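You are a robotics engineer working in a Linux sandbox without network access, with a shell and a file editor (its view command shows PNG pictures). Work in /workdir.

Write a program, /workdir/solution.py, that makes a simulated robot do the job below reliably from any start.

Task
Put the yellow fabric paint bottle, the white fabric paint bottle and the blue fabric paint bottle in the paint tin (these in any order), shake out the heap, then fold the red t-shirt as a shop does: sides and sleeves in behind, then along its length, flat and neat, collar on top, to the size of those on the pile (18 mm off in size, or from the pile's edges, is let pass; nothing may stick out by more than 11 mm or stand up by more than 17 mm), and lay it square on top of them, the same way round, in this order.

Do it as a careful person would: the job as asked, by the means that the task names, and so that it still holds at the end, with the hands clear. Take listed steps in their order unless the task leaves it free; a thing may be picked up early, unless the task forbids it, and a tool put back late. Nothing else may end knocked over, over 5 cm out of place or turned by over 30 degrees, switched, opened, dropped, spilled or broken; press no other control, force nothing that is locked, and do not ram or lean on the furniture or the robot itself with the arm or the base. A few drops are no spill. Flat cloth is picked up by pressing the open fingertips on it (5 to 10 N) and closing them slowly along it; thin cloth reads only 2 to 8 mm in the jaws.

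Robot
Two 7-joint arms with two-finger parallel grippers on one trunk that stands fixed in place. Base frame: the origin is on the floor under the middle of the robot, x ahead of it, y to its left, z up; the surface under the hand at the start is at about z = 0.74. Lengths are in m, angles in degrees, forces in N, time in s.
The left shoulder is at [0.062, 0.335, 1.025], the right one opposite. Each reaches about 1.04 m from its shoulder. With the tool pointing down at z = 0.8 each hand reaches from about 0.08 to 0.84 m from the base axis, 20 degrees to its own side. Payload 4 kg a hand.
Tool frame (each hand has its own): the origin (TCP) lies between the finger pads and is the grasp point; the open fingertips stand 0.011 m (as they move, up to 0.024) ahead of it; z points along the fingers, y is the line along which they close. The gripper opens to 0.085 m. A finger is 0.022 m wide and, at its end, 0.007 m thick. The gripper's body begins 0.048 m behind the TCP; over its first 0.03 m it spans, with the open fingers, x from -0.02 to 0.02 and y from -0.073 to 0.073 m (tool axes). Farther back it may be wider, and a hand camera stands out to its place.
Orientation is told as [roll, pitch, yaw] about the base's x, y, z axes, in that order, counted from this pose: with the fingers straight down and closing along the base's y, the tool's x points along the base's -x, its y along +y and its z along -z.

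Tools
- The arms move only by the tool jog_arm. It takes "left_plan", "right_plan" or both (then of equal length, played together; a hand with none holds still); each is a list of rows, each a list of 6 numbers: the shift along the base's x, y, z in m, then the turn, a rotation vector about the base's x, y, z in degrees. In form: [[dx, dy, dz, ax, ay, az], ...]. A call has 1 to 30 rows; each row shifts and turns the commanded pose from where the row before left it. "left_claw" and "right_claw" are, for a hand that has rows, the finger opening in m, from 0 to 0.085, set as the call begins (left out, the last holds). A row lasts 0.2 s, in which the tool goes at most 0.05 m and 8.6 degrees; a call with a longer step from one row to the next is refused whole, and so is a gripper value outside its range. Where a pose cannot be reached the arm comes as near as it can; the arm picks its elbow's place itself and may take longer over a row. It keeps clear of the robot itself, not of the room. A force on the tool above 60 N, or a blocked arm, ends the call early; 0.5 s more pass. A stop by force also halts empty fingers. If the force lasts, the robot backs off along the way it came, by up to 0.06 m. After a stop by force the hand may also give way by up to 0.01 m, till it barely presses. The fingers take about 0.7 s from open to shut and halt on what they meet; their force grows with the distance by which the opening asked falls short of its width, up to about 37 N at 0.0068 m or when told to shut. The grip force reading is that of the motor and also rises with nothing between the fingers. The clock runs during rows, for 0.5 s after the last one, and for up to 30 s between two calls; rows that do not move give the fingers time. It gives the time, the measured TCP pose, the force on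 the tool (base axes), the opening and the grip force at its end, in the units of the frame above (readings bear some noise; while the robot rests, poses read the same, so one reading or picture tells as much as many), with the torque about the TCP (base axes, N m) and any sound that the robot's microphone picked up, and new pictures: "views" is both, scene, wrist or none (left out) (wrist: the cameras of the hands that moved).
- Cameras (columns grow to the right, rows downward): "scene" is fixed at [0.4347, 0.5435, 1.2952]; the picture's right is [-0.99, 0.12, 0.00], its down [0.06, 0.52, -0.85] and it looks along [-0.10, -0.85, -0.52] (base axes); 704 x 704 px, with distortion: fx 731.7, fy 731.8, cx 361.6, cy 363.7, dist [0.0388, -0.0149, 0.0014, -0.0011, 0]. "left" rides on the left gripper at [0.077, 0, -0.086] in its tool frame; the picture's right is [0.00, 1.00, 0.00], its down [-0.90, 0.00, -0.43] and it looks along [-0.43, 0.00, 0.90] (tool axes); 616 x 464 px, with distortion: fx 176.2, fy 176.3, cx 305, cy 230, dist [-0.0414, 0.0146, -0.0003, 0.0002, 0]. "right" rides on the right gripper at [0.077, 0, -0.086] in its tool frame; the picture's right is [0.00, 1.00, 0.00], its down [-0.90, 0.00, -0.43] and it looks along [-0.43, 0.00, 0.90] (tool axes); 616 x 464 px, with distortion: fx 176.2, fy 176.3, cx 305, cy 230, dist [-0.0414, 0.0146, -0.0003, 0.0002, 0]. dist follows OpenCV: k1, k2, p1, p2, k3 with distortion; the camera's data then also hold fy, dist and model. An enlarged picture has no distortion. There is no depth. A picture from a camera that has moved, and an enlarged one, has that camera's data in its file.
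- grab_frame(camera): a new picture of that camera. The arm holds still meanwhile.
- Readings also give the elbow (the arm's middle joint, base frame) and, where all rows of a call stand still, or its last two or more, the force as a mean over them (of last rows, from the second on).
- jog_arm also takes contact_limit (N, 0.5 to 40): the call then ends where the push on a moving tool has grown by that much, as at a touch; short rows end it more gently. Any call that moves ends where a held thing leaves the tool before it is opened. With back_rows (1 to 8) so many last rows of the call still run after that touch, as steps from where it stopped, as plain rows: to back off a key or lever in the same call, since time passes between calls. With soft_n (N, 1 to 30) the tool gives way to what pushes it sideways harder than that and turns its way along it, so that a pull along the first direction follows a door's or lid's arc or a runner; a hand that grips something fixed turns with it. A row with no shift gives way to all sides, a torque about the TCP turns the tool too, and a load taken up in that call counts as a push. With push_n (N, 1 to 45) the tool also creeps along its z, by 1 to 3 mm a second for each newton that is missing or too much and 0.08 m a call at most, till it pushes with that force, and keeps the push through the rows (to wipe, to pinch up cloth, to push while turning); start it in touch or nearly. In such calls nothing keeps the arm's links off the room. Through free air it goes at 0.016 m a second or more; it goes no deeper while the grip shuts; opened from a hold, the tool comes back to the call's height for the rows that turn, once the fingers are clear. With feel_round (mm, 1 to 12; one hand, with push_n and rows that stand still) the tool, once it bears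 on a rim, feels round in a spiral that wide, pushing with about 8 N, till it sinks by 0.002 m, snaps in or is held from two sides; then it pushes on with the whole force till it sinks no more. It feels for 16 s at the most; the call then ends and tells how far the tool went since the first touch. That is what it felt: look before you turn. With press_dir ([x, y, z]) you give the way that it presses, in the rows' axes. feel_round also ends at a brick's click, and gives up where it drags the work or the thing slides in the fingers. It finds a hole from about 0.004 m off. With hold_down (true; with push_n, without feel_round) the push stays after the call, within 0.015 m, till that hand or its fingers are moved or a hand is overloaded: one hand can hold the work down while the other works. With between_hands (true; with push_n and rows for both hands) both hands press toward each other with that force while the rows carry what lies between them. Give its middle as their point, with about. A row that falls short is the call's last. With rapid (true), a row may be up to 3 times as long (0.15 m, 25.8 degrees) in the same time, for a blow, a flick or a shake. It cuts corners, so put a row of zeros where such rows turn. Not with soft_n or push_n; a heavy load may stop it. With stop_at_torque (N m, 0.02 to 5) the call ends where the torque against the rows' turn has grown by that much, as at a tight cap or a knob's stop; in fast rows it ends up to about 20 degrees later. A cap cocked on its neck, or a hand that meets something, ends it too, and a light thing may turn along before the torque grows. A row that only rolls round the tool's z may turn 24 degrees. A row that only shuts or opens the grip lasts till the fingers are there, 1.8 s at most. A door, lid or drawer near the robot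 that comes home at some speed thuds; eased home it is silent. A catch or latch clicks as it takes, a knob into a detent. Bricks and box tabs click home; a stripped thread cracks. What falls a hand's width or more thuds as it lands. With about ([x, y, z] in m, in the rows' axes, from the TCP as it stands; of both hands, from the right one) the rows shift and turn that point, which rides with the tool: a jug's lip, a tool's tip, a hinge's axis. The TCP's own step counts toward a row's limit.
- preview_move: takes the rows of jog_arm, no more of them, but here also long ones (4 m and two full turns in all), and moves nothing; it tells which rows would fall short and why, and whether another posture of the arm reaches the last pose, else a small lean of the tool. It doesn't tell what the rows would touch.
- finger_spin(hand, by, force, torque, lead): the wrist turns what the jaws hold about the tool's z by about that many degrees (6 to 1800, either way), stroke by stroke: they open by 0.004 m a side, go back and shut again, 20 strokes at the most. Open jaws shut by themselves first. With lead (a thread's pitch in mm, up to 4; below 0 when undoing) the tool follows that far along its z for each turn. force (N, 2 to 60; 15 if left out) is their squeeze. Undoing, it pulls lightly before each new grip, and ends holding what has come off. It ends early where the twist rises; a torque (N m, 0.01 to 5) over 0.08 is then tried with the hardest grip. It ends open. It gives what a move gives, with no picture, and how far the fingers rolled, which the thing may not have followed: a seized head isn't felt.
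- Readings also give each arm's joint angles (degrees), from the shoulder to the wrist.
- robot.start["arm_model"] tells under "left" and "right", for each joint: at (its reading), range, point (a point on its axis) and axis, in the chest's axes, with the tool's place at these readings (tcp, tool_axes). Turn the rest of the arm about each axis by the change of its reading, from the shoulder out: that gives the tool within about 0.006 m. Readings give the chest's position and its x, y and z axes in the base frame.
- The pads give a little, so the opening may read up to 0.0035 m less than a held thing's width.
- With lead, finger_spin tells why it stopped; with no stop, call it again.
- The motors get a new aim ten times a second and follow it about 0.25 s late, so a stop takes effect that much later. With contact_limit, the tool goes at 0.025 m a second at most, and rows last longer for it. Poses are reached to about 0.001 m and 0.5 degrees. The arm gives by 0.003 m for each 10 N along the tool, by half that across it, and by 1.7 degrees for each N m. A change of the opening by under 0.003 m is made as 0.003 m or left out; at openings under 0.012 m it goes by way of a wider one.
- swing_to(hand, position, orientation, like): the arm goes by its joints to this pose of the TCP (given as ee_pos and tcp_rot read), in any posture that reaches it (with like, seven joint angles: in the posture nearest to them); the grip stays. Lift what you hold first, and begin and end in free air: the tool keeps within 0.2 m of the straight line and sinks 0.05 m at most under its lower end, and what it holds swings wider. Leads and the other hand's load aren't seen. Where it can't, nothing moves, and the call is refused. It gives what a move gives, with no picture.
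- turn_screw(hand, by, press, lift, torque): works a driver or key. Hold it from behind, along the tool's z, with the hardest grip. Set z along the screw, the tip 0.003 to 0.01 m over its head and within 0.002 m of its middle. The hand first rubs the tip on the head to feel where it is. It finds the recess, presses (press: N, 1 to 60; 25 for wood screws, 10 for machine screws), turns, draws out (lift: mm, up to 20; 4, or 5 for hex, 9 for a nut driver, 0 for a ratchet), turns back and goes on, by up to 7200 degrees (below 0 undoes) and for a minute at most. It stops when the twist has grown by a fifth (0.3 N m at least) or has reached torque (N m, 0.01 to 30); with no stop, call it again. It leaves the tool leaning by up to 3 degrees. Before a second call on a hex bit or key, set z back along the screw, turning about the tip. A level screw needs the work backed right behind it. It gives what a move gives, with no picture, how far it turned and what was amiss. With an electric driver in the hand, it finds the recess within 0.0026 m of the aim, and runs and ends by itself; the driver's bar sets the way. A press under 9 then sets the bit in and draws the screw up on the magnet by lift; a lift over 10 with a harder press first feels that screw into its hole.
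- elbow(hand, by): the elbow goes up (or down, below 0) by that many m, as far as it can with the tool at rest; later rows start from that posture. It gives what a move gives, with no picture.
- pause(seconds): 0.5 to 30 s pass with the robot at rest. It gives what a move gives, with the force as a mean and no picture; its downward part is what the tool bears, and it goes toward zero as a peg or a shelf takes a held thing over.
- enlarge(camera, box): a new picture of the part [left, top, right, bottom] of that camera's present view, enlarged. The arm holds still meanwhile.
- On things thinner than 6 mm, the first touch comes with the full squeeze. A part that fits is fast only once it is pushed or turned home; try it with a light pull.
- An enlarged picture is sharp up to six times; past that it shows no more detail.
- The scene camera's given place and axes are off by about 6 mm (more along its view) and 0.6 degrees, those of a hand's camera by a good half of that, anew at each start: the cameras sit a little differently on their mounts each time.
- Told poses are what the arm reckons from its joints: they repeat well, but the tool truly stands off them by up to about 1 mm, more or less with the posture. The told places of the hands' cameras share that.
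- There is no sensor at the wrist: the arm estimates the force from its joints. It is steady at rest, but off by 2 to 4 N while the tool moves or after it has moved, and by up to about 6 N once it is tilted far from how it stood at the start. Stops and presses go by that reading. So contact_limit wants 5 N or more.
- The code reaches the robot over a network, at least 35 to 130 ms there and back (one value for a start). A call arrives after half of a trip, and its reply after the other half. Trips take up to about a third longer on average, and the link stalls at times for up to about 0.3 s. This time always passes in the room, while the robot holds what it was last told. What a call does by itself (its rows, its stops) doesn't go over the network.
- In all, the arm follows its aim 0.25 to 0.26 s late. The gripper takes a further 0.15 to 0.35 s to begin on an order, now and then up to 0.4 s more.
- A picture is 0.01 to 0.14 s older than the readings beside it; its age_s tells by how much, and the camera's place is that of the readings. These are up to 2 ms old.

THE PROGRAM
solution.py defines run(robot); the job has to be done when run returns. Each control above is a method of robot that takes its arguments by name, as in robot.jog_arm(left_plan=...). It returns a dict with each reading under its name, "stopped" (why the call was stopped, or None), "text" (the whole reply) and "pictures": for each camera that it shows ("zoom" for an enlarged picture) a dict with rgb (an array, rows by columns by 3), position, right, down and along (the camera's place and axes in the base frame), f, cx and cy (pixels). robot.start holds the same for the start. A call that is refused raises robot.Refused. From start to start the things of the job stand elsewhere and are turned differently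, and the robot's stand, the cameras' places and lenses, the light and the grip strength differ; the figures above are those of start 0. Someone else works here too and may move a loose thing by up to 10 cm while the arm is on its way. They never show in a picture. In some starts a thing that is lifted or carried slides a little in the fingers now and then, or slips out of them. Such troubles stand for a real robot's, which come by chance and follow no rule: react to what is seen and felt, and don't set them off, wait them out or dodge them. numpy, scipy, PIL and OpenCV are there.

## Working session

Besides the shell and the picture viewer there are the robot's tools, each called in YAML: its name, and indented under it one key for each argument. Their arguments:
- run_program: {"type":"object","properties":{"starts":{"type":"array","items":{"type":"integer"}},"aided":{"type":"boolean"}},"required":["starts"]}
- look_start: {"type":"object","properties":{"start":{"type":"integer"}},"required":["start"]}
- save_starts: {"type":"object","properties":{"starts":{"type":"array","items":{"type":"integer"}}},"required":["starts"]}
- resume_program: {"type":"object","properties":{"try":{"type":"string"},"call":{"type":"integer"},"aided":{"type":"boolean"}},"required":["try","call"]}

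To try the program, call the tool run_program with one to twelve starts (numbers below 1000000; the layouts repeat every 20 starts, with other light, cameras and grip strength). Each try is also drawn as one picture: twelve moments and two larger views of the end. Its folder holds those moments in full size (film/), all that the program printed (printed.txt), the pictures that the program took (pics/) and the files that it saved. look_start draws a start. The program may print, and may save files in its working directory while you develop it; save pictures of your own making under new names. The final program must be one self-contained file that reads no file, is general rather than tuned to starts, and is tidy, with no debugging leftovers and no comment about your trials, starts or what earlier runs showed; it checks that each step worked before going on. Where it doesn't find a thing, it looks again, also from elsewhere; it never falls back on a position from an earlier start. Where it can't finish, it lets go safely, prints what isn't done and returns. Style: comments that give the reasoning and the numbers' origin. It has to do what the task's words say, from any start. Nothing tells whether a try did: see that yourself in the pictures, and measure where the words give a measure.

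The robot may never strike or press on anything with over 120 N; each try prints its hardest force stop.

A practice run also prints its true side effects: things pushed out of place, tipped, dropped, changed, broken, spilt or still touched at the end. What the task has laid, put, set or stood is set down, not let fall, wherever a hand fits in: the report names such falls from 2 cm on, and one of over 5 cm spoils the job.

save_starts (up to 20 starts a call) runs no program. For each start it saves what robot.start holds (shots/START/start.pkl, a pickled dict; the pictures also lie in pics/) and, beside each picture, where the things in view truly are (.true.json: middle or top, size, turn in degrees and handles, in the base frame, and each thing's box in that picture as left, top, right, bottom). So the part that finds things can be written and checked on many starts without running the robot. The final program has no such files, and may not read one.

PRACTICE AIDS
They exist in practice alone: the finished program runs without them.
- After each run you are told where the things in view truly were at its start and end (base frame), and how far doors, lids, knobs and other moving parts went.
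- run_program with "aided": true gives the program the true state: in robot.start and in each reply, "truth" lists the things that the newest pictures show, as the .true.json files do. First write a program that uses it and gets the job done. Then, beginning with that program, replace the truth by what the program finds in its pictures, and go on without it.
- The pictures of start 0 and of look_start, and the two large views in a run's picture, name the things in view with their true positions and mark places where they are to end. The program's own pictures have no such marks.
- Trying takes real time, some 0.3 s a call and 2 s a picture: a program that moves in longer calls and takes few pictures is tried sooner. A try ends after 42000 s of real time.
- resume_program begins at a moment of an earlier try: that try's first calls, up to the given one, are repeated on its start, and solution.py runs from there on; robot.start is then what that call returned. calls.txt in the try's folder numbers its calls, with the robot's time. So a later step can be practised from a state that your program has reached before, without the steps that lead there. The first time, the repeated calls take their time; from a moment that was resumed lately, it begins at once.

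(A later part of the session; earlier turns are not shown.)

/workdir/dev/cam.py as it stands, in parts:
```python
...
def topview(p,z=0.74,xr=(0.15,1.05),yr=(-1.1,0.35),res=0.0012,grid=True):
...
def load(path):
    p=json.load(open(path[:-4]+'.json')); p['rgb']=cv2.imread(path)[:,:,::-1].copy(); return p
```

View /workdir/v/a.jpg

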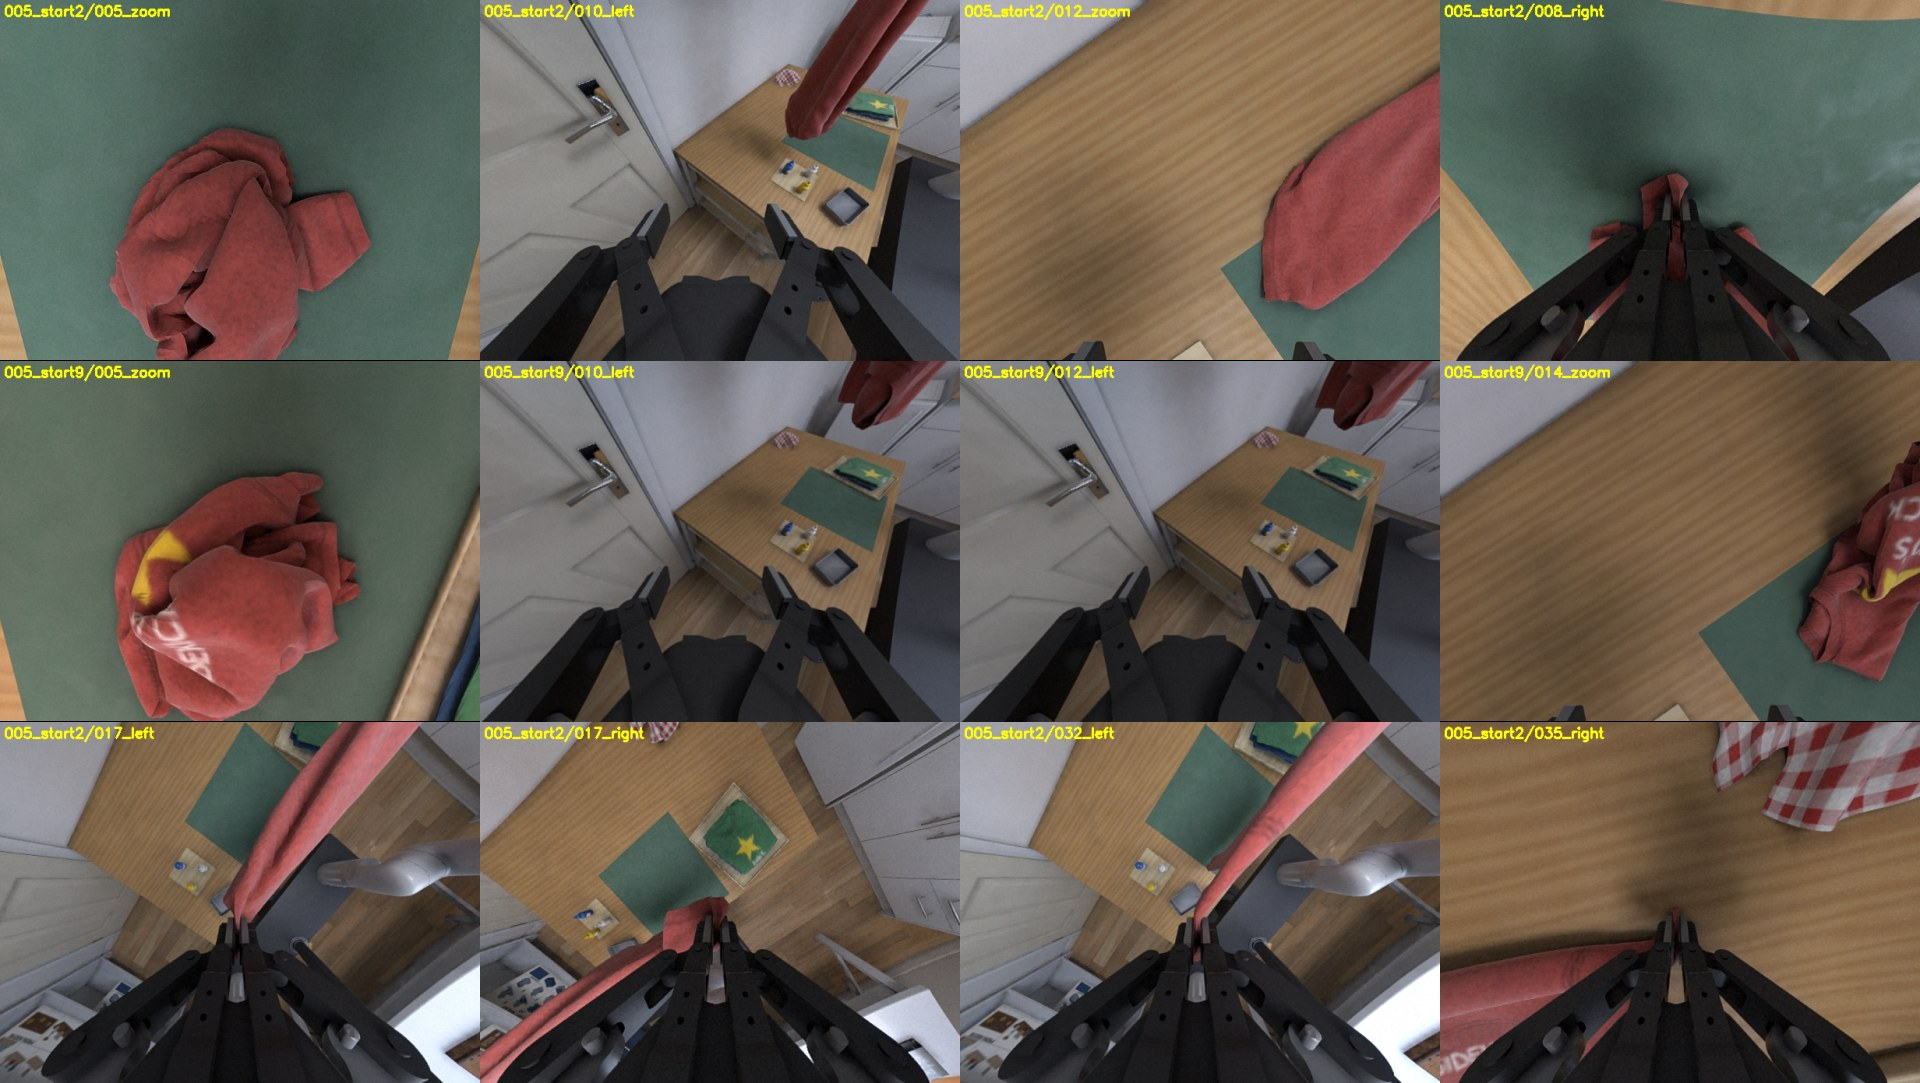

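```bash
cd /workdir; cat > /tmp/a.py <<'E'
import sys; sys.path.insert(0,'dev')
from cam import *
out=[]
for ids in ([23,24,25,26,27],[38,39,40,41,42]):
    im=None
    for i in ids:
        p=load(f'runs/005_start2/pics/{i:03d}_zoom.png'); t=topview(p,0.744,(0.42,0.9),(-0.6,0.02),0.00065)
        q=dict(p,rgb=np.full_like(p['rgb'],255)); m=topview(q,0.744,(0.42,0.9),(-0.6,0.02),0.00065,False)[...,0]>254
        if im is None: im=t
        else: im[m]=t[m]
    out.append(im)
cv2.imwrite('v/a.jpg',np.hstack(out))
E
python3 /tmp/a.py; grep shirt runs/005_start2/log.txt | tail -12 | cut -c1-170 | sed -n '3p;12p'
```

```text
      shirt [[0.781, -0.028, 0.748], [0.577, -0.238, 0.741], [0.784, -0.567, 0.743], [0.463, -0.175, 0.755]] neck [0.539, -0.442, 0.742] open 0.69 top 0.766
      shirt [[0.503, -0.105, 0.751], [0.492, -0.44, 0.753], [0.791, -0.551, 0.746], [0.833, -0.029, 0.758]] neck [0.738, -0.291, 0.746] open 0.72 top 0.764
```

View /workdir/v/a.jpg

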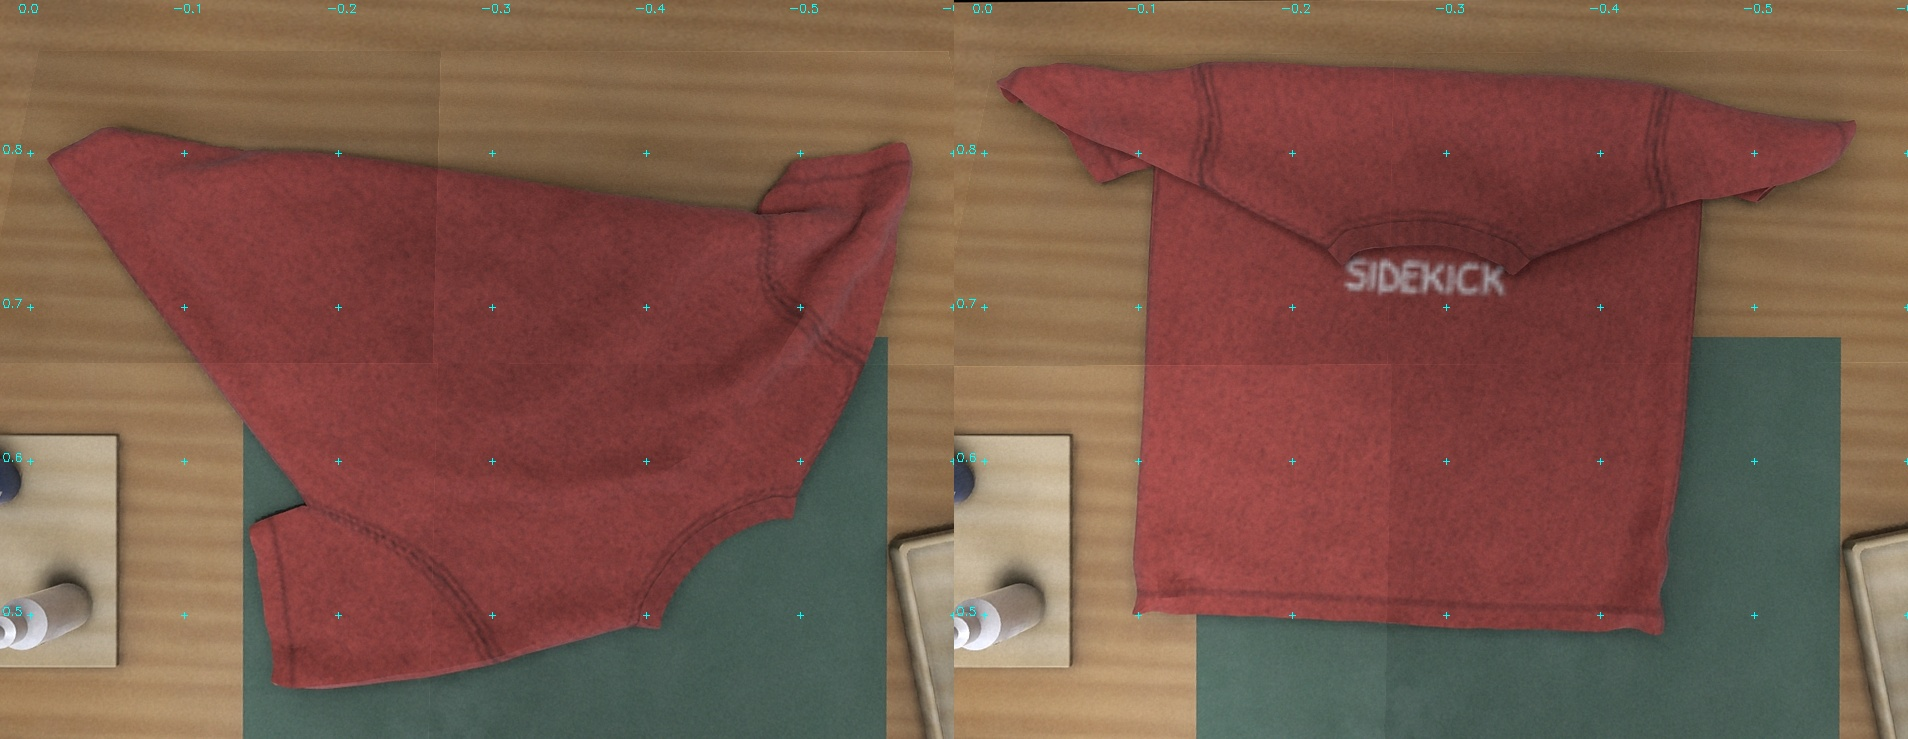

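```bash
cd /workdir; ls; ls dev runs; cat dev/base1.py; cat dev/w1.py
```

```text
dev
pics
runs
shots
solution.py
start0
v
dev:
base0.py
base1.py
cam.py
kin.py
m.py
mock.py
mont.py
tab.py
tv.py
w1.py

runs:
002_start1
003_start0
004_start0
004_start1
004_start11
004_start13
004_start14
004_start2
004_start3
004_start4
004_start5
004_start6
004_start7
004_start9
005_start0
005_start11
005_start2
005_start5
005_start7
005_start9
import time, os, json, numpy as np, cv2
from scipy.spatial.transform import Rotation as Rot
R0=np.diag([-1.,1.,-1.]); TABLE=0.74
def rpy(r=0,p=0,y=0): return Rot.from_euler('xyz',[r,p,y],degrees=True).as_matrix()@R0
def to_rpy(R): return Rot.from_matrix(R@R0.T).as_euler('xyz',degrees=True)
def ori(az,tilt=0,spin=0):
    return Rot.from_euler('ZYZ',[az,-tilt,spin],degrees=True).as_matrix()@np.diag([1.,-1,-1])
def tip(w): return 0.011+0.013*(1-(w/0.085)**2.5)
OTHER={'left':'right','right':'left'}
class B:
    def __init__(s,robot):
        s.r=robot; s.o=robot.start; s.t0=time.time(); s.f=open('log.txt','a'); s.sh=None
    def say(s,*a): print(*a,file=s.f,flush=True)
    def pos(s,h): return np.array(s.o[h+'_ee_pos'])
    def rot(s,h): return rpy(*s.o[h+'_tcp_rot'])
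    def truth(s,o):
        for t in o.get('truth') or []:
            if t['name']=='red t-shirt' and t!=s.sh:
                s.sh=t; s.say('      shirt',t['own_corners'],'neck',t['neck'],'open',t['lies_open'],'top',t['top_z'])
    def log(s,tag):
        o=s.o
        s.say('%-8s t=%.1f real=%.0f'%(tag,o['clock'],time.time()-s.t0),o['stopped'] or '',*[f"| {h[0]} {np.round(o[h+'_ee_pos'],3).tolist()} F{o[h+'_force']} w{o[h+'_width']}" for h in('left','right')],*[l for l in o['text'].split('\n') if ':' not in l or 'reach' in l or 'sound' in l])
        s.truth(o)
    def rows(s,h,way,step,turn,n=None):
        p,R=s.pos(h),s.rot(h); out=[]
        for i,(q,Q) in enumerate(way):
            q=p if q is None else np.array(q,float); Q=R if Q is None else Q
            rv=Rot.from_matrix(Q@R.T).as_rotvec(degrees=True)
            k=max(1,int(np.ceil(max(np.linalg.norm(q-p)/step,np.linalg.norm(rv)/turn))))
            if n: k=n[i]
            out.append([list(np.r_[q-p,rv]/k)]*k); p,R=q,Q
        return out
    def go(s,W,step=0.049,tag='go',hold=0,**kw):
        turn=8.5*max(1,step/0.05)
        if step>0.05: kw['rapid']=True
        segs={h:s.rows(h,w,step,turn) for h,w in W.items()}
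        if len(W)==2:
            n=[max(len(a),len(b)) for a,b in zip(segs['left'],segs['right'])]
            segs={h:s.rows(h,w,step,turn,n) for h,w in W.items()}
        plans={h:sum(g,[])+[[0.]*6]*hold for h,g in segs.items()}
        N=len(next(iter(plans.values())))
        for i in range(0,N,30):
            s.o=s.r.jog_arm(**{h+'_plan':[[float(x) for x in r] for r in p[i:i+30]] for h,p in plans.items()},**kw)
            if s.o['stopped']: break
        s.log(tag); return s.o
    def grip(s,W,n=1,**kw):
        for h,w in W.items(): kw[h+'_plan']=[[0]*6]*n; kw[h+'_claw']=w
        s.o=s.r.jog_arm(**kw); s.log('grip'); return s.o
    def snap(s,c,box=None):
        o=s.r.grab_frame(camera=c) if box is None else s.r.enlarge(camera=c,box=box); s.truth(o)
        return o['pictures'][c if box is None else 'zoom']
    def swing(s,h,p,R,like):
        s.o=s.r.swing_to(hand=h,position=[float(x) for x in p],orientation=[float(x) for x in to_rpy(R)],like=like); s.log('swing'); s.say('   ',s.o[h+'_joint angles'])
    def pinch(s,P,w=0.05,n=7,above=0.07):
        W={}
        for h,(xy,R) in P.items():
            p=np.r_[xy[:2],TABLE+0.009]-R[:,2]*tip(w)
            W[h]=[(p+[0,0,above],R),(p,R)]
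        s.go(W,tag='topinch',**{h+'_claw':w for h in P})
        try:
            s.o=s.r.jog_arm(**{h+'_plan':[[0]*6]*3 for h in P},push_n=n); s.log('press')
            s.grip({h:0 for h in P},push_n=n,views='wrist')
        except s.r.Refused as e:
            s.say('refused',e)
            for h in P:
                s.o=s.r.jog_arm(**{h+'_plan':[[0]*6]*3},push_n=n); s.log('press')
                s.grip({h:0},push_n=n,views='wrist')
SH={'left':np.array([0.06,0.335,1.025]),'right':np.array([0.06,-0.335,1.025])}
def auto(h,p,along=None,least=0):
    v=np.array(p)-SH[h]; az=np.degrees(np.arctan2(v[1],v[0]))
    if along is not None: az=az+(along-az+90)%180-90
    for t in range(least,86,3):
        R=ori(az,t); w=v-0.309*R[:,2]; d=np.linalg.norm(w)
        if d>0.69: continue
        e=np.degrees(np.arctan2(w[2],np.hypot(*w[:2]))-np.arccos(np.clip((d*d+.314**2-.42**2)/(2*d*.314),-1,1)))
        if 90-t+e<100: return R
    return auto(h,p,None,least) if along is not None else R
def wp(h,p,least=0): return (np.array(p,float),auto(h,p,least=least))
def project(p,P):
    P=np.asarray(P,float)-np.asarray(p['position'])
    z=P@np.asarray(p['along']); zz=np.where(z>1e-3,z,1e-3)
    x=P@np.asarray(p['right'])/zz; y=P@np.asarray(p['down'])/zz
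    d=p.get('dist'); bad=z<=1e-3
    if d is not None and len(d):
        k1,k2,p1,p2,k3=d; r2=x*x+y*y; bad=bad|(r2>6)
        f=1+k1*r2+k2*r2*r2+k3*r2**3
        x,y=x*f+2*p1*x*y+p2*(r2+2*x*x),y*f+p1*(r2+2*y*y)+2*p2*x*y
    uv=np.stack([p['cx']+p['f']*x,p['cy']+p.get('fy',p['f'])*y],-1); uv[bad]=-1e4
    return uv
def red(rgb):
    r,g,b=np.moveaxis(cv2.GaussianBlur(rgb,(3,3),0).astype(np.float32),-1,0)
    return (r>1.45*g+4)&(g-b<0.22*(r-b))&(r>1.3*b)
def red_points(p,z=0.745):
    X,Y=np.meshgrid(np.arange(0.2,1.0,0.003),np.arange(-0.8,0.3,0.003),indexing='ij')
    uv=project(p,np.stack([X,Y,0*X+z],-1)).astype(np.float32)
    m=cv2.remap(red(p['rgb']).astype(np.uint8),uv[...,0],uv[...,1],cv2.INTER_NEAREST)
    m=cv2.morphologyEx(m,cv2.MORPH_OPEN,np.ones((3,3),np.uint8))
    n,lab,st,_=cv2.connectedComponentsWithStats(m); m=lab==1+np.argmax(st[1:,4]) if n>1 else m>0
    return np.c_[X[m],Y[m]]
def corners(b): return np.array(b.sh['own_corners'])
def shake(b,hs,a=0.1,n=2):
    rows=([[0,0,-a,0,0,0],[0]*6,[0,0,a,0,0,0],[0]*6])*n+[[0]*6]*2
    b.o=b.r.jog_arm(**{h+'_plan':rows for h in hs},rapid=True); b.log('shake')
HANG={'right':[0.62,-0.08,1.40],'left':[0.5,-0.28,1.40]}
END={'right':[0.72,-0.66,0.86],'left':[0.82,0.18,0.86]}
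WATCH={'left':([0.62,0.42,1.12],ori(-50,55)),'right':([0.55,-0.65,1.12],ori(30,45))}
LOOK={'left':([0.64,-0.08,1.0],ori(-35,25)),'right':([0.55,-0.3,1.03],ori(0,5))}
def hang(b,h,sh):
    g=OTHER[h]; sg=1 if g=='left' else -1
    b.go({h:[(b.pos(h)+[0,0,0.12],None),wp(h,HANG[h])],g:[(b.pos(g)+[0,sg*0.05,0.1],None),WATCH[g]]},step=0.08,tag='hang',views='both',hold=2)
    if sh: shake(b,[h]); b.snap(g)
def tail(b,h,Lh):
    g=OTHER[h]; p0=np.array(HANG[h]); p1=np.array(END[h]); d=(p1-p0)[:2]; d/=np.linalg.norm(d)
    p1[:2]=p0[:2]+d*min(Lh+0.06,np.linalg.norm((p1-p0)[:2])); pa=p0.copy(); pa[2]=min(1.40,TABLE+Lh+0.03)
    b.go({h:[wp(h,pa),wp(h,p1)],g:[(None,None),LOOK[g]]},tag='drag',views='both')
    b.snap(g,[150,40,460,273]); P=red_points(b.o['pictures'][g])
    s=np.linalg.norm(P-p1[:2],axis=1); t=P[s.argmax()]; c=P[np.linalg.norm(P-t,axis=1)<0.04].mean(0)
    b.say('tail',t,c,s.max()); return c,np.linalg.norm(np.r_[c,TABLE]-p1)
def hanglen(b,h): return max(0.3,b.pos(h)[2]-corners(b)[:,2].min())
def grab(b,P):
    b.pinch({h:(c,auto(h,np.r_[c[:2],0.76],a)) for h,(c,a) in P.items()})
def lay(b,L,x0,x1,yc=-0.3,H=1.25):
    S=(('left',1),('right',-1)); m=(b.pos('left')+b.pos('right'))/2; d=b.pos('left')-b.pos('right'); n=np.linalg.norm(d)
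    mid=d/n+[0,1.,0]; mid[2]=0; mid/=np.linalg.norm(mid); m=(m+[x0,yc,0])/2; m[2]=1.0
    b.go({h:[wp(h,m+sg*mid*(L+n)/4*0.95),wp(h,[x0,yc+sg*L/2,H])] for h,sg in S},step=0.07,tag='spread',views='both',hold=1)
    shake(b,['left','right'],0.08,1); b.snap('scene')
    b.go({h:[wp(h,[x0+(x1-x0)*0.15,yc+sg*L/2,1.13]),wp(h,[x0+(x1-x0)*0.9,yc+sg*L/2,0.82]),wp(h,[x1,yc+sg*L/2,0.78])] for h,sg in S},tag='lay',views='both')
    b.grip({'left':0.06,'right':0.06})
    b.go({'left':[(b.pos('left')+[0,0,0.1],None),wp('left',[0.55,0.15,1.05])],'right':[(b.pos('right')+[0,0,0.1],None),([0.55,-0.3,1.1],ori(0,10))]},step=0.09,tag='survey',views='both',left_claw=0.085,right_claw=0.085)
    for box in([150,40,460,273],[170,60,320,173],[290,60,440,173],[170,160,320,273],[290,160,440,273]): b.snap('right',box)
def inward(b,c,r=0.02):
    d=(np.array(b.sh['centre'])-c)[:2]; return c[:2]+r*d/np.linalg.norm(d)
def pair(b,i,j):
    C=corners(b); a,c=(C[i],C[j]) if C[i][1]-0.3*C[i][0]>C[j][1]-0.3*C[j][0] else (C[j],C[i])
    if np.linalg.norm(a[:2]-SH['left'][:2])>0.93: a,c=c,a
    grab(b,{'left':(inward(b,a),None),'right':(inward(b,c),None)})
def run(robot,S=None):
    b=B(robot); S=int(os.getcwd().split('start')[-1]) if S is None else S
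    b.truth(robot.start)
    b.swing('left',*wp('left',[0.55,0.2,1.05]),[30,20,0,90,0,50,0])
    b.swing('right',[0.48,-0.35,1.0],ori(0,0),[0,25,0,85,0,70,0])
    b.snap('right',[200,80,410,238]); C=corners(b); cen=np.array(b.sh['centre'])
    if S==11:
        pair(b,2,3); lay(b,0.48,0.34,0.80); pair(b,0,1); lay(b,0.30,0.78,0.28); return
    if S==7:
        b.go({'right':[([cen[0],cen[1],0.83],ori(0,0))]}); b.grip({'right':0})
    else:
        c=C[2]; d=cen-c; grab(b,{'right':(inward(b,c),np.degrees(np.arctan2(d[1],d[0])))})
    hang(b,'right',S!=2); c,L=tail(b,'right',hanglen(b,'right'))
    if S==0: c=inward(b,corners(b)[3]); L=0.48
    grab(b,{'left':(c,None)})
    if S in(7,5):
        b.grip({'right':0.085}); hang(b,'left',True); c,L=tail(b,'left',hanglen(b,'left')); grab(b,{'right':(c,None)})
    if S==0: lay(b,L,0.34,0.80); return
    lay(b,L,*((0.34,0.76) if S in(2,7) else (0.78,0.45)))
    if S==2: pair(b,2,3); lay(b,0.5,0.34,0.80)
    if S==9: pair(b,0,1); lay(b,0.30,0.78,0.28)
```

```bash
cd /workdir; cat dev/kin.py; cat dev/mock.py; cat dev/cam.py; cat dev/tv.py; cat dev/m.py; cat /tmp/t.py
```

```text
import numpy as np,pickle
from scipy.spatial.transform import Rotation as Rot
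R0=np.diag([-1.,1.,-1.])
def rpy(r=0,p=0,y=0): return Rot.from_euler('xyz',[r,p,y],degrees=True).as_matrix()@R0
def to_rpy(R): return Rot.from_matrix(R@R0.T).as_euler('xyz',degrees=True)
def rod(a,t):
    K=np.array([[0,-a[2],a[1]],[a[2],0,-a[0]],[-a[1],a[0],0]]); return np.eye(3)+np.sin(t)*K+(1-np.cos(t))*K@K
class Arm:
    def __init__(s,start,h):
        m=start['arm_model'][h]; c=np.array(start['chest position'])
        s.at=np.radians(m['at']); s.lo,s.hi=np.radians(m['range']).T
        s.P=np.array(m['point'])+c; s.A=np.array(m['axis']); s.A/=np.linalg.norm(s.A,axis=1)[:,None]
        s.tcp=np.array(m['tcp'])+c; u,_,v=np.linalg.svd(np.array(m['tool_axes']).T); s.R=u@v
    def fk(s,q):
        R=np.eye(3); t=np.zeros(3); P=[];A=[]
        for i in range(7):
            P.append(R@s.P[i]+t); A.append(R@s.A[i])
            Ri=rod(s.A[i],q[i]-s.at[i]); t=t+R@(s.P[i]-Ri@s.P[i]); R=R@Ri
        return R@s.tcp+t,R@s.R,np.array(P),np.array(A)
    def ik(s,q,p,R,it=30):
        q=q.copy()
        for _ in range(it):
            t,Q,P,A=s.fk(q); e=np.r_[p-t,0.3*Rot.from_matrix(R@Q.T).as_rotvec()]
            if np.linalg.norm(e)<2e-4: break
            J=np.vstack([np.cross(A,t-P).T,0.3*A.T]); w=np.ones(7)
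            for _ in range(3):
                d=w*(J.T@np.linalg.solve((J*w)@J.T+1e-4*np.eye(6),e))
                bad=((q+d>s.hi)&(d>0)|(q+d<s.lo)&(d<0))&(w>0)&(np.minimum(q-s.lo,s.hi-q)<1e-3)
                if not bad.any(): break
                w[bad]=0
            q=np.clip(q+d*min(1,0.3/max(abs(d).max(),1e-9)),s.lo,s.hi)
        return q,np.linalg.norm(e)
if __name__=='__main__':
    st=pickle.load(open('/workdir/shots/0/start.pkl','rb'))
    np.set_printoptions(precision=3,suppress=True)
    for h in('left','right'):
        a=Arm(st,h); t,R,P,A=a.fk(np.zeros(7)); print(h,t,R.round(2),P,A.round(2),sep='\n')
    a=Arm(st,'right'); q=a.at.copy(); p,R=a.fk(q)[:2]
    def line(q,p1,R1,n=20):
        p,R=a.fk(q)[:2]; rv=Rot.from_matrix(R1@R.T).as_rotvec()
        for i in range(1,n+1): q,e=a.ik(q,p+(np.array(p1)-p)*i/n,Rot.from_rotvec(rv*i/n).as_matrix()@R)
        print(np.degrees(q).round(1),round(e,4),a.fk(q)[2][3]); return q
    q=line(q,[0.46,-0.6235,1.0018],rpy(0,16.5,0)); print('real [-58.5, 61.2, -86.6, 60.7, 61.8, 117.4, 175.4]')
    q=line(q,[0.5,-0.36,1],rpy()); q=line(q,[0.49,-0.36,0.8],rpy()); print('real [-44.7, 64.7, -75.3, 106.2, 68.2, 70.5, 125.4]')
    a=Arm(st,'left'); q=a.at.copy(); line(q,[0.45,0.1,1.1],rpy(-60,0,0)); print('real [-54.1, 43.0, -81.3, 104.0, -19.6, 48.1, 175.3]')
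"""Kinematic stand-in for the robot: joint limits, capsule clearances, sim-time count."""
import numpy as np,pickle,copy,sys,json,glob
sys.path.insert(0,'/workdir/dev')
from kin import *
class Refused(Exception): pass
def segd(a,b,c,d):
    t=np.linspace(0,1,12)[:,None]; P=a+(b-a)*t; v=d-c
    s=np.clip((P-c)@v/max(v@v,1e-9),0,1)[:,None]; return np.linalg.norm(P-c-s*v,axis=1).min()
def caps(arm,q):
    t,R,P,A=arm.fk(q); L=lambda *v:t+R@np.array(v)
    return {'col':(P[1]-[0,0,.28],P[1],.055),'upper':(P[1],P[3],.055),'fore':(P[3],P[5],.05),'wrist':(P[5],L(0,0,-.12),.048),
            'grip':(L(0,-.045,-.06),L(0,.045,-.06),.025),'cam':(L(.077,0,-.095),L(.06,0,-.17),.025),'box':(L(-.05,0,-.105),L(-.05,0,-.14),.02),'tip':(L(0,0,-.04),L(0,0,.01),.013)}
class Mock:
    Refused=Refused
    def __init__(s,start=0,verbose=True):
        s.start=pickle.load(open(f'/workdir/shots/{start}/start.pkl','rb')); s.pics=s.start['pictures']
        s.arm={h:Arm(s.start,h) for h in('left','right')}; s.q={h:a.at.copy() for h,a in s.arm.items()}
        s.w={h:.085 for h in s.arm}; s.t=0; s.n=0; s.truth=[]; s.verbose=verbose; s.issues=[]; s.hook=None
    def reply(s,views=None,hands=()):
        o={'stopped':None,'text':'','clock':round(s.t,1),'pictures':{},'truth':s.truth,'chest position':[0,0,1.025]}
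        for h,a in s.arm.items():
            t,R,P,A=a.fk(s.q[h]); o[h+'_ee_pos']=t.round(4).tolist(); o[h+'_tcp_rot']=to_rpy(R).round(1).tolist()
            o[h+'_force']=[0,0,0]; o[h+'_mean force']=[0,0,0]; o[h+'_width']=max(s.w[h],.005); o[h+'_grip_force']=0; o[h+'_joint angles']=np.degrees(s.q[h]).round(1).tolist(); o[h+'_elbow']=P[3].round(3).tolist()
        for c in (['scene'] if views in('both','scene') else [])+(list(hands) if views in('both','wrist') else []): o['pictures'][c]=s.picture(c)
        return o
    def picture(s,c):
        p=dict(s.pics[c])
        if c!='scene':
            t,R=s.arm[c].fk(s.q[c])[:2]; p.update(position=t+R@[.077,0,-.086],right=R[:,1],down=R@[-.903,0,-.43],along=R@[-.43,0,.903])
        return p
    def clearance(s):
        C={h:caps(a,s.q[h]) for h,a in s.arm.items()}; best=(9,'')
        for n,(a,b,r) in C['left'].items():
            for m,(c,d,u) in C['right'].items(): best=min(best,(segd(a,b,c,d)-r-u,f'L{n}-R{m}'))
        for h in C:
            for n,(a,b,r) in C[h].items():
                if n not in('col','tip'):
                    best=min(best,(min(a[2],b[2])-r-.74+.02,h+n+'-table'),(segd(a,b,np.array([0.02,0,.7]),np.array([0.02,0,1.7]))-r-.03,h+n+'-post'),(1.04-max(a[0],b[0])-r,h+n+'-wall'))
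                if n in('wrist','grip','cam'): best=min(best,(segd(a,b,*C[h]['upper'][:2])-r-.055,h+n+'-upper'),(segd(a,b,*C[h]['col'][:2])-r-.055,h+n+'-col'))
        return best
    def jog_arm(s,left_plan=None,right_plan=None,left_claw=None,right_claw=None,views=None,rapid=False,**kw):
        s.n+=1; plans={h:p for h,p in(('left',left_plan),('right',right_plan)) if p is not None}
        N={len(p) for p in plans.values()}; assert len(N)==1 and 1<=max(N)<=30,N; N=max(N)
        k=3 if rapid else 1; assert not(rapid and kw.get('push_n'))
        for h,c in(('left',left_claw),('right',right_claw)):
            if c is not None: assert h in plans and 0<=c<=.085; s.w[h]=c
        cmd={h:list(s.arm[h].fk(s.q[h])[:2]) for h in plans}; worst=(9,''); err=0; vmax=0
        for i in range(N):
            for h,p in plans.items():
                r=np.array(p[i],float); assert np.linalg.norm(r[:3])<=.05*k+1e-9 and np.linalg.norm(r[3:])<=8.6*k+1e-9,r
                q0=s.q[h]
                for _ in range(2*k):
                    cmd[h]=[cmd[h][0]+r[:3]/2/k,Rot.from_rotvec(r[3:]/2/k,degrees=True).as_matrix()@cmd[h][1]]
                    s.q[h],e=s.arm[h].ik(s.q[h],*cmd[h],it=12); err=max(err,e)
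                vmax=max(vmax,np.degrees(abs(s.q[h]-q0)).max()*5)
            worst=min(worst,s.clearance())
            if s.hook: s.hook(s)
        s.t+=N*.2+.6+(1. if N==1 and (left_claw is not None or right_claw is not None) else 0)
        bad=err>.003 or worst[0]<.02
        if bad: s.issues.append((s.n,round(err,3),worst))
        if s.verbose: print(f"{'!!' if bad else '  '}#{s.n} t={s.t:.1f} rows={N} err={err:.3f} v={vmax:.0f} clr={worst[0]:.3f} {worst[1]}",*[h[0]+str(np.degrees(s.q[h]).round().astype(int).tolist()) for h in plans])
        return s.reply(views,plans)
    def swing_to(s,hand,position,orientation,like=None):
        s.q[hand],e=s.arm[hand].ik(np.radians(like) if like is not None else s.q[hand],np.array(position),rpy(*orientation),it=100); s.t+=3; s.n+=1
        if s.verbose: print('  swing',hand,np.degrees(s.q[hand]).round(),round(e,3))
        return s.reply()
    def pause(s,seconds): s.t+=seconds+.6; s.n+=1; return s.reply()
    def grab_frame(s,camera): s.t+=.1; o=s.reply(); o['pictures'][camera]=s.picture(camera); return o
    def enlarge(s,camera,box): s.t+=.1; o=s.reply(); o['pictures']['zoom']=s.picture(camera); return o
import numpy as np,cv2,pickle,json
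def project(p,P):
    P=np.asarray(P,float)-np.asarray(p['position'])
    z=P@np.asarray(p['along']); zz=np.where(z>1e-3,z,1e-3)
    x=P@np.asarray(p['right'])/zz; y=P@np.asarray(p['down'])/zz
    d=p.get('dist')
    bad=z<=1e-3
    if d is not None and len(d):
        k1,k2,p1,p2,k3=d; r2=x*x+y*y; bad=bad|(r2>6)
        f=1+k1*r2+k2*r2*r2+k3*r2**3
        x,y=x*f+2*p1*x*y+p2*(r2+2*x*x),y*f+p1*(r2+2*y*y)+2*p2*x*y
    uv=np.stack([p['cx']+p['f']*x,p['cy']+p.get('fy',p['f'])*y],-1)
    uv[bad]=-1e4
    return uv
def topview(p,z=0.74,xr=(0.15,1.05),yr=(-1.1,0.35),res=0.0012,grid=True):
    xs=np.arange(xr[1],xr[0],-res); ys=np.arange(yr[1],yr[0],-res)
    X,Y=np.meshgrid(xs,ys,indexing='ij')
    uv=project(p,np.stack([X,Y,np.full_like(X,z)],-1)).astype(np.float32)
    im=cv2.remap(np.ascontiguousarray(p['rgb'][:,:,::-1]),uv[...,0],uv[...,1],cv2.INTER_CUBIC)
    if grid:
        for x in np.arange(np.ceil(xr[0]*10),xr[1]*10):
            for y in np.arange(np.ceil(yr[0]*10),yr[1]*10):
                c=(int((yr[1]-y/10)/res),int((xr[1]-x/10)/res)); cv2.drawMarker(im,c,(255,255,0),0,6,1)
            cv2.putText(im,'%.1f'%(x/10),(2,int((xr[1]-x/10)/res)),0,0.4,(255,255,0),1)
        for y in np.arange(np.ceil(yr[0]*10),yr[1]*10):
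            cv2.putText(im,'%.1f'%(y/10),(int((yr[1]-y/10)/res)-12,12),0,0.4,(255,255,0),1)
    return im
def load(path):
    p=json.load(open(path[:-4]+'.json')); p['rgb']=cv2.imread(path)[:,:,::-1].copy(); return p
"""tv.py out cols width files... : rectified top views"""
import sys; sys.path.insert(0,'/workdir/dev')
from cam import *; from mont import mont
ims=[]
for f in sys.argv[4:]:
    im=topview(load(f),0.745,(0.2,1.0),(-0.75,0.15),0.9/int(sys.argv[3])); cv2.putText(im,f.split('/')[1][2:]+'/'+f.split('/')[-1][:-4],(30,35),0,0.6,(0,255,255),2); ims.append(im)
cv2.imwrite(sys.argv[1],mont(ims,int(sys.argv[2]),int(sys.argv[3])),[1,88])
import sys,cv2,numpy as np,os
sys.path.insert(0,os.path.dirname(__file__))
from mont import mont
out,cols,w=sys.argv[1],int(sys.argv[2]),int(sys.argv[3])
ims=[]
for f in sys.argv[4:]:
    im=cv2.imread(f); cv2.putText(im,'/'.join(f.split('/')[-3:]).replace('pics/','').replace('.png',''),(5,20),0,0.6,(0,255,255),2); ims.append(im)
cv2.imwrite(out,mont(ims,cols,w),[1,88])
import sys,os; sys.path[:0]=['/workdir','/workdir/dev']; os.chdir('/tmp')
from mock import *; import solution as so
for S in map(int,sys.argv[1:]):
    m=Mock(S); sh=[t for t in json.load(open(f'/workdir/shots/{S}/pics/000_right.true.json'))['things'] if 'red' in t['name']][0]
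    m.truth=m.start['truth']=[sh]
    def hook(s):
        for h in s.arm:
            p=s.arm[h].fk(s.q[h])[0]
            if p[2]>1.39: s.truth=[dict(sh,own_corners=[list(p+[0.02,0.02,-0.58])]*4)]
        if s.w['left']==0.06: s.truth=[dict(sh,own_corners=[[0.33,-0.12,.74],[0.35,-0.45,.74],[0.75,-0.03,.74],[0.72,-0.53,.74]])]
    def rp(p):
        return np.array([[0.63,-0.12] if m.w['right']==0 and m.w['left']>0 else [0.52,-0.26]]*2)
    so.red_points=rp
    m.hook=hook; print('start',S); so.run(m,S)
```

```bash
cd /workdir; python3 -c "
import json
d=json.load(open('shots/0/pics/000_right.true.json'))
print({k:v for k,v in d.items() if k!='things'})
for t in d['things']: print(t)
"; ls runs/005_start2 runs/005_start2/pics | head -80; cat runs/005_start2/printed.txt | tail -20
```

```text
{'time_s': 0.0}
{'name': 'fabric paint bottle', 'centre': [0.499, 0.059, 0.784], 'size': [0.03, 0.03, 0.078], 'yaw': -86.0, 'tilt': 0, 'foot_top_z': [0.745, 0.823], 'box': [455, 198, 500, 220]}
{'name': 'paint tin', 'top': [0.387, 0.006, 0.744], 'size': [0.134, 0.084], 'yaw': -86.0}
{'name': 'fabric paint bottle', 'centre': [0.511, -0.03, 0.784], 'size': [0.03, 0.03, 0.078], 'yaw': -86.0, 'tilt': 0, 'foot_top_z': [0.745, 0.823], 'box': [413, 204, 448, 226]}
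{'name': 'fabric paint bottle', 'centre': [0.587, 0.021, 0.784], 'size': [0.03, 0.03, 0.078], 'yaw': -86.0, 'tilt': 0, 'foot_top_z': [0.745, 0.823], 'box': [426, 236, 459, 262]}
{'name': 'red t-shirt', 'centre': [0.485, -0.362, 0.777], 'corners': [[0.378, -0.364, 0.743], [0.505, -0.461, 0.754], [0.582, -0.36, 0.806], [0.464, -0.238, 0.75]], 'top_z': 0.859, 'own_corners': [[0.497, -0.43, 0.742], [0.468, -0.385, 0.742], [0.475, -0.252, 0.741], [0.548, -0.376, 0.745]], 'lies_open': 0.16, 'neck': [0.492, -0.328, 0.798], 'box': [215, 140, 326, 255]}
{'name': 'mixing board', 'centre': [0.542, 0.017, 0.742], 'size': [0.15, 0.15, 0.005], 'yaw': -86.0, 'tilt': 0, 'foot_top_z': [0.74, 0.745], 'box': [398, 187, 481, 254]}
{'name': 'paint tin', 'centre': [0.387, 0.006, 0.757], 'size': [0.14, 0.09, 0.035], 'yaw': -86.0, 'tilt': 0, 'foot_top_z': [0.74, 0.775], 'box': [416, 114, 523, 177]}
runs/005_start2:
calls.txt
film
film.png
log.txt
pics
printed.txt
solution.py

runs/005_start2/pics:
000_left.json
000_left.png
000_right.json
000_right.png
000_scene.json
000_scene.png
005_zoom.json
005_zoom.png
008_right.json
008_right.png
010_left.json
010_left.png
010_right.json
010_right.png
010_scene.json
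010_scene.png
011_left.json
011_left.png
011_right.json
011_right.png
011_scene.json
011_scene.png
012_zoom.json
012_zoom.png
015_left.json
015_left.png
017_left.json
017_left.png
017_right.json
017_right.png
017_scene.json
017_scene.png
019_scene.json
019_scene.png
020_left.json
020_left.png
020_right.json
020_right.png
020_scene.json
020_scene.png
022_left.json
022_left.png
022_right.json
022_right.png
022_scene.json
022_scene.png
023_zoom.json
023_zoom.png
024_zoom.json
024_zoom.png
025_zoom.json
025_zoom.png
026_zoom.json
026_zoom.png
027_zoom.json
027_zoom.png
030_left.json
030_left.png
030_right.json
030_right.png
032_left.json
032_left.png
032_right.json
032_right.png
032_scene.json
032_scene.png
034_scene.json
034_scene.png
035_left.json
035_left.png
```

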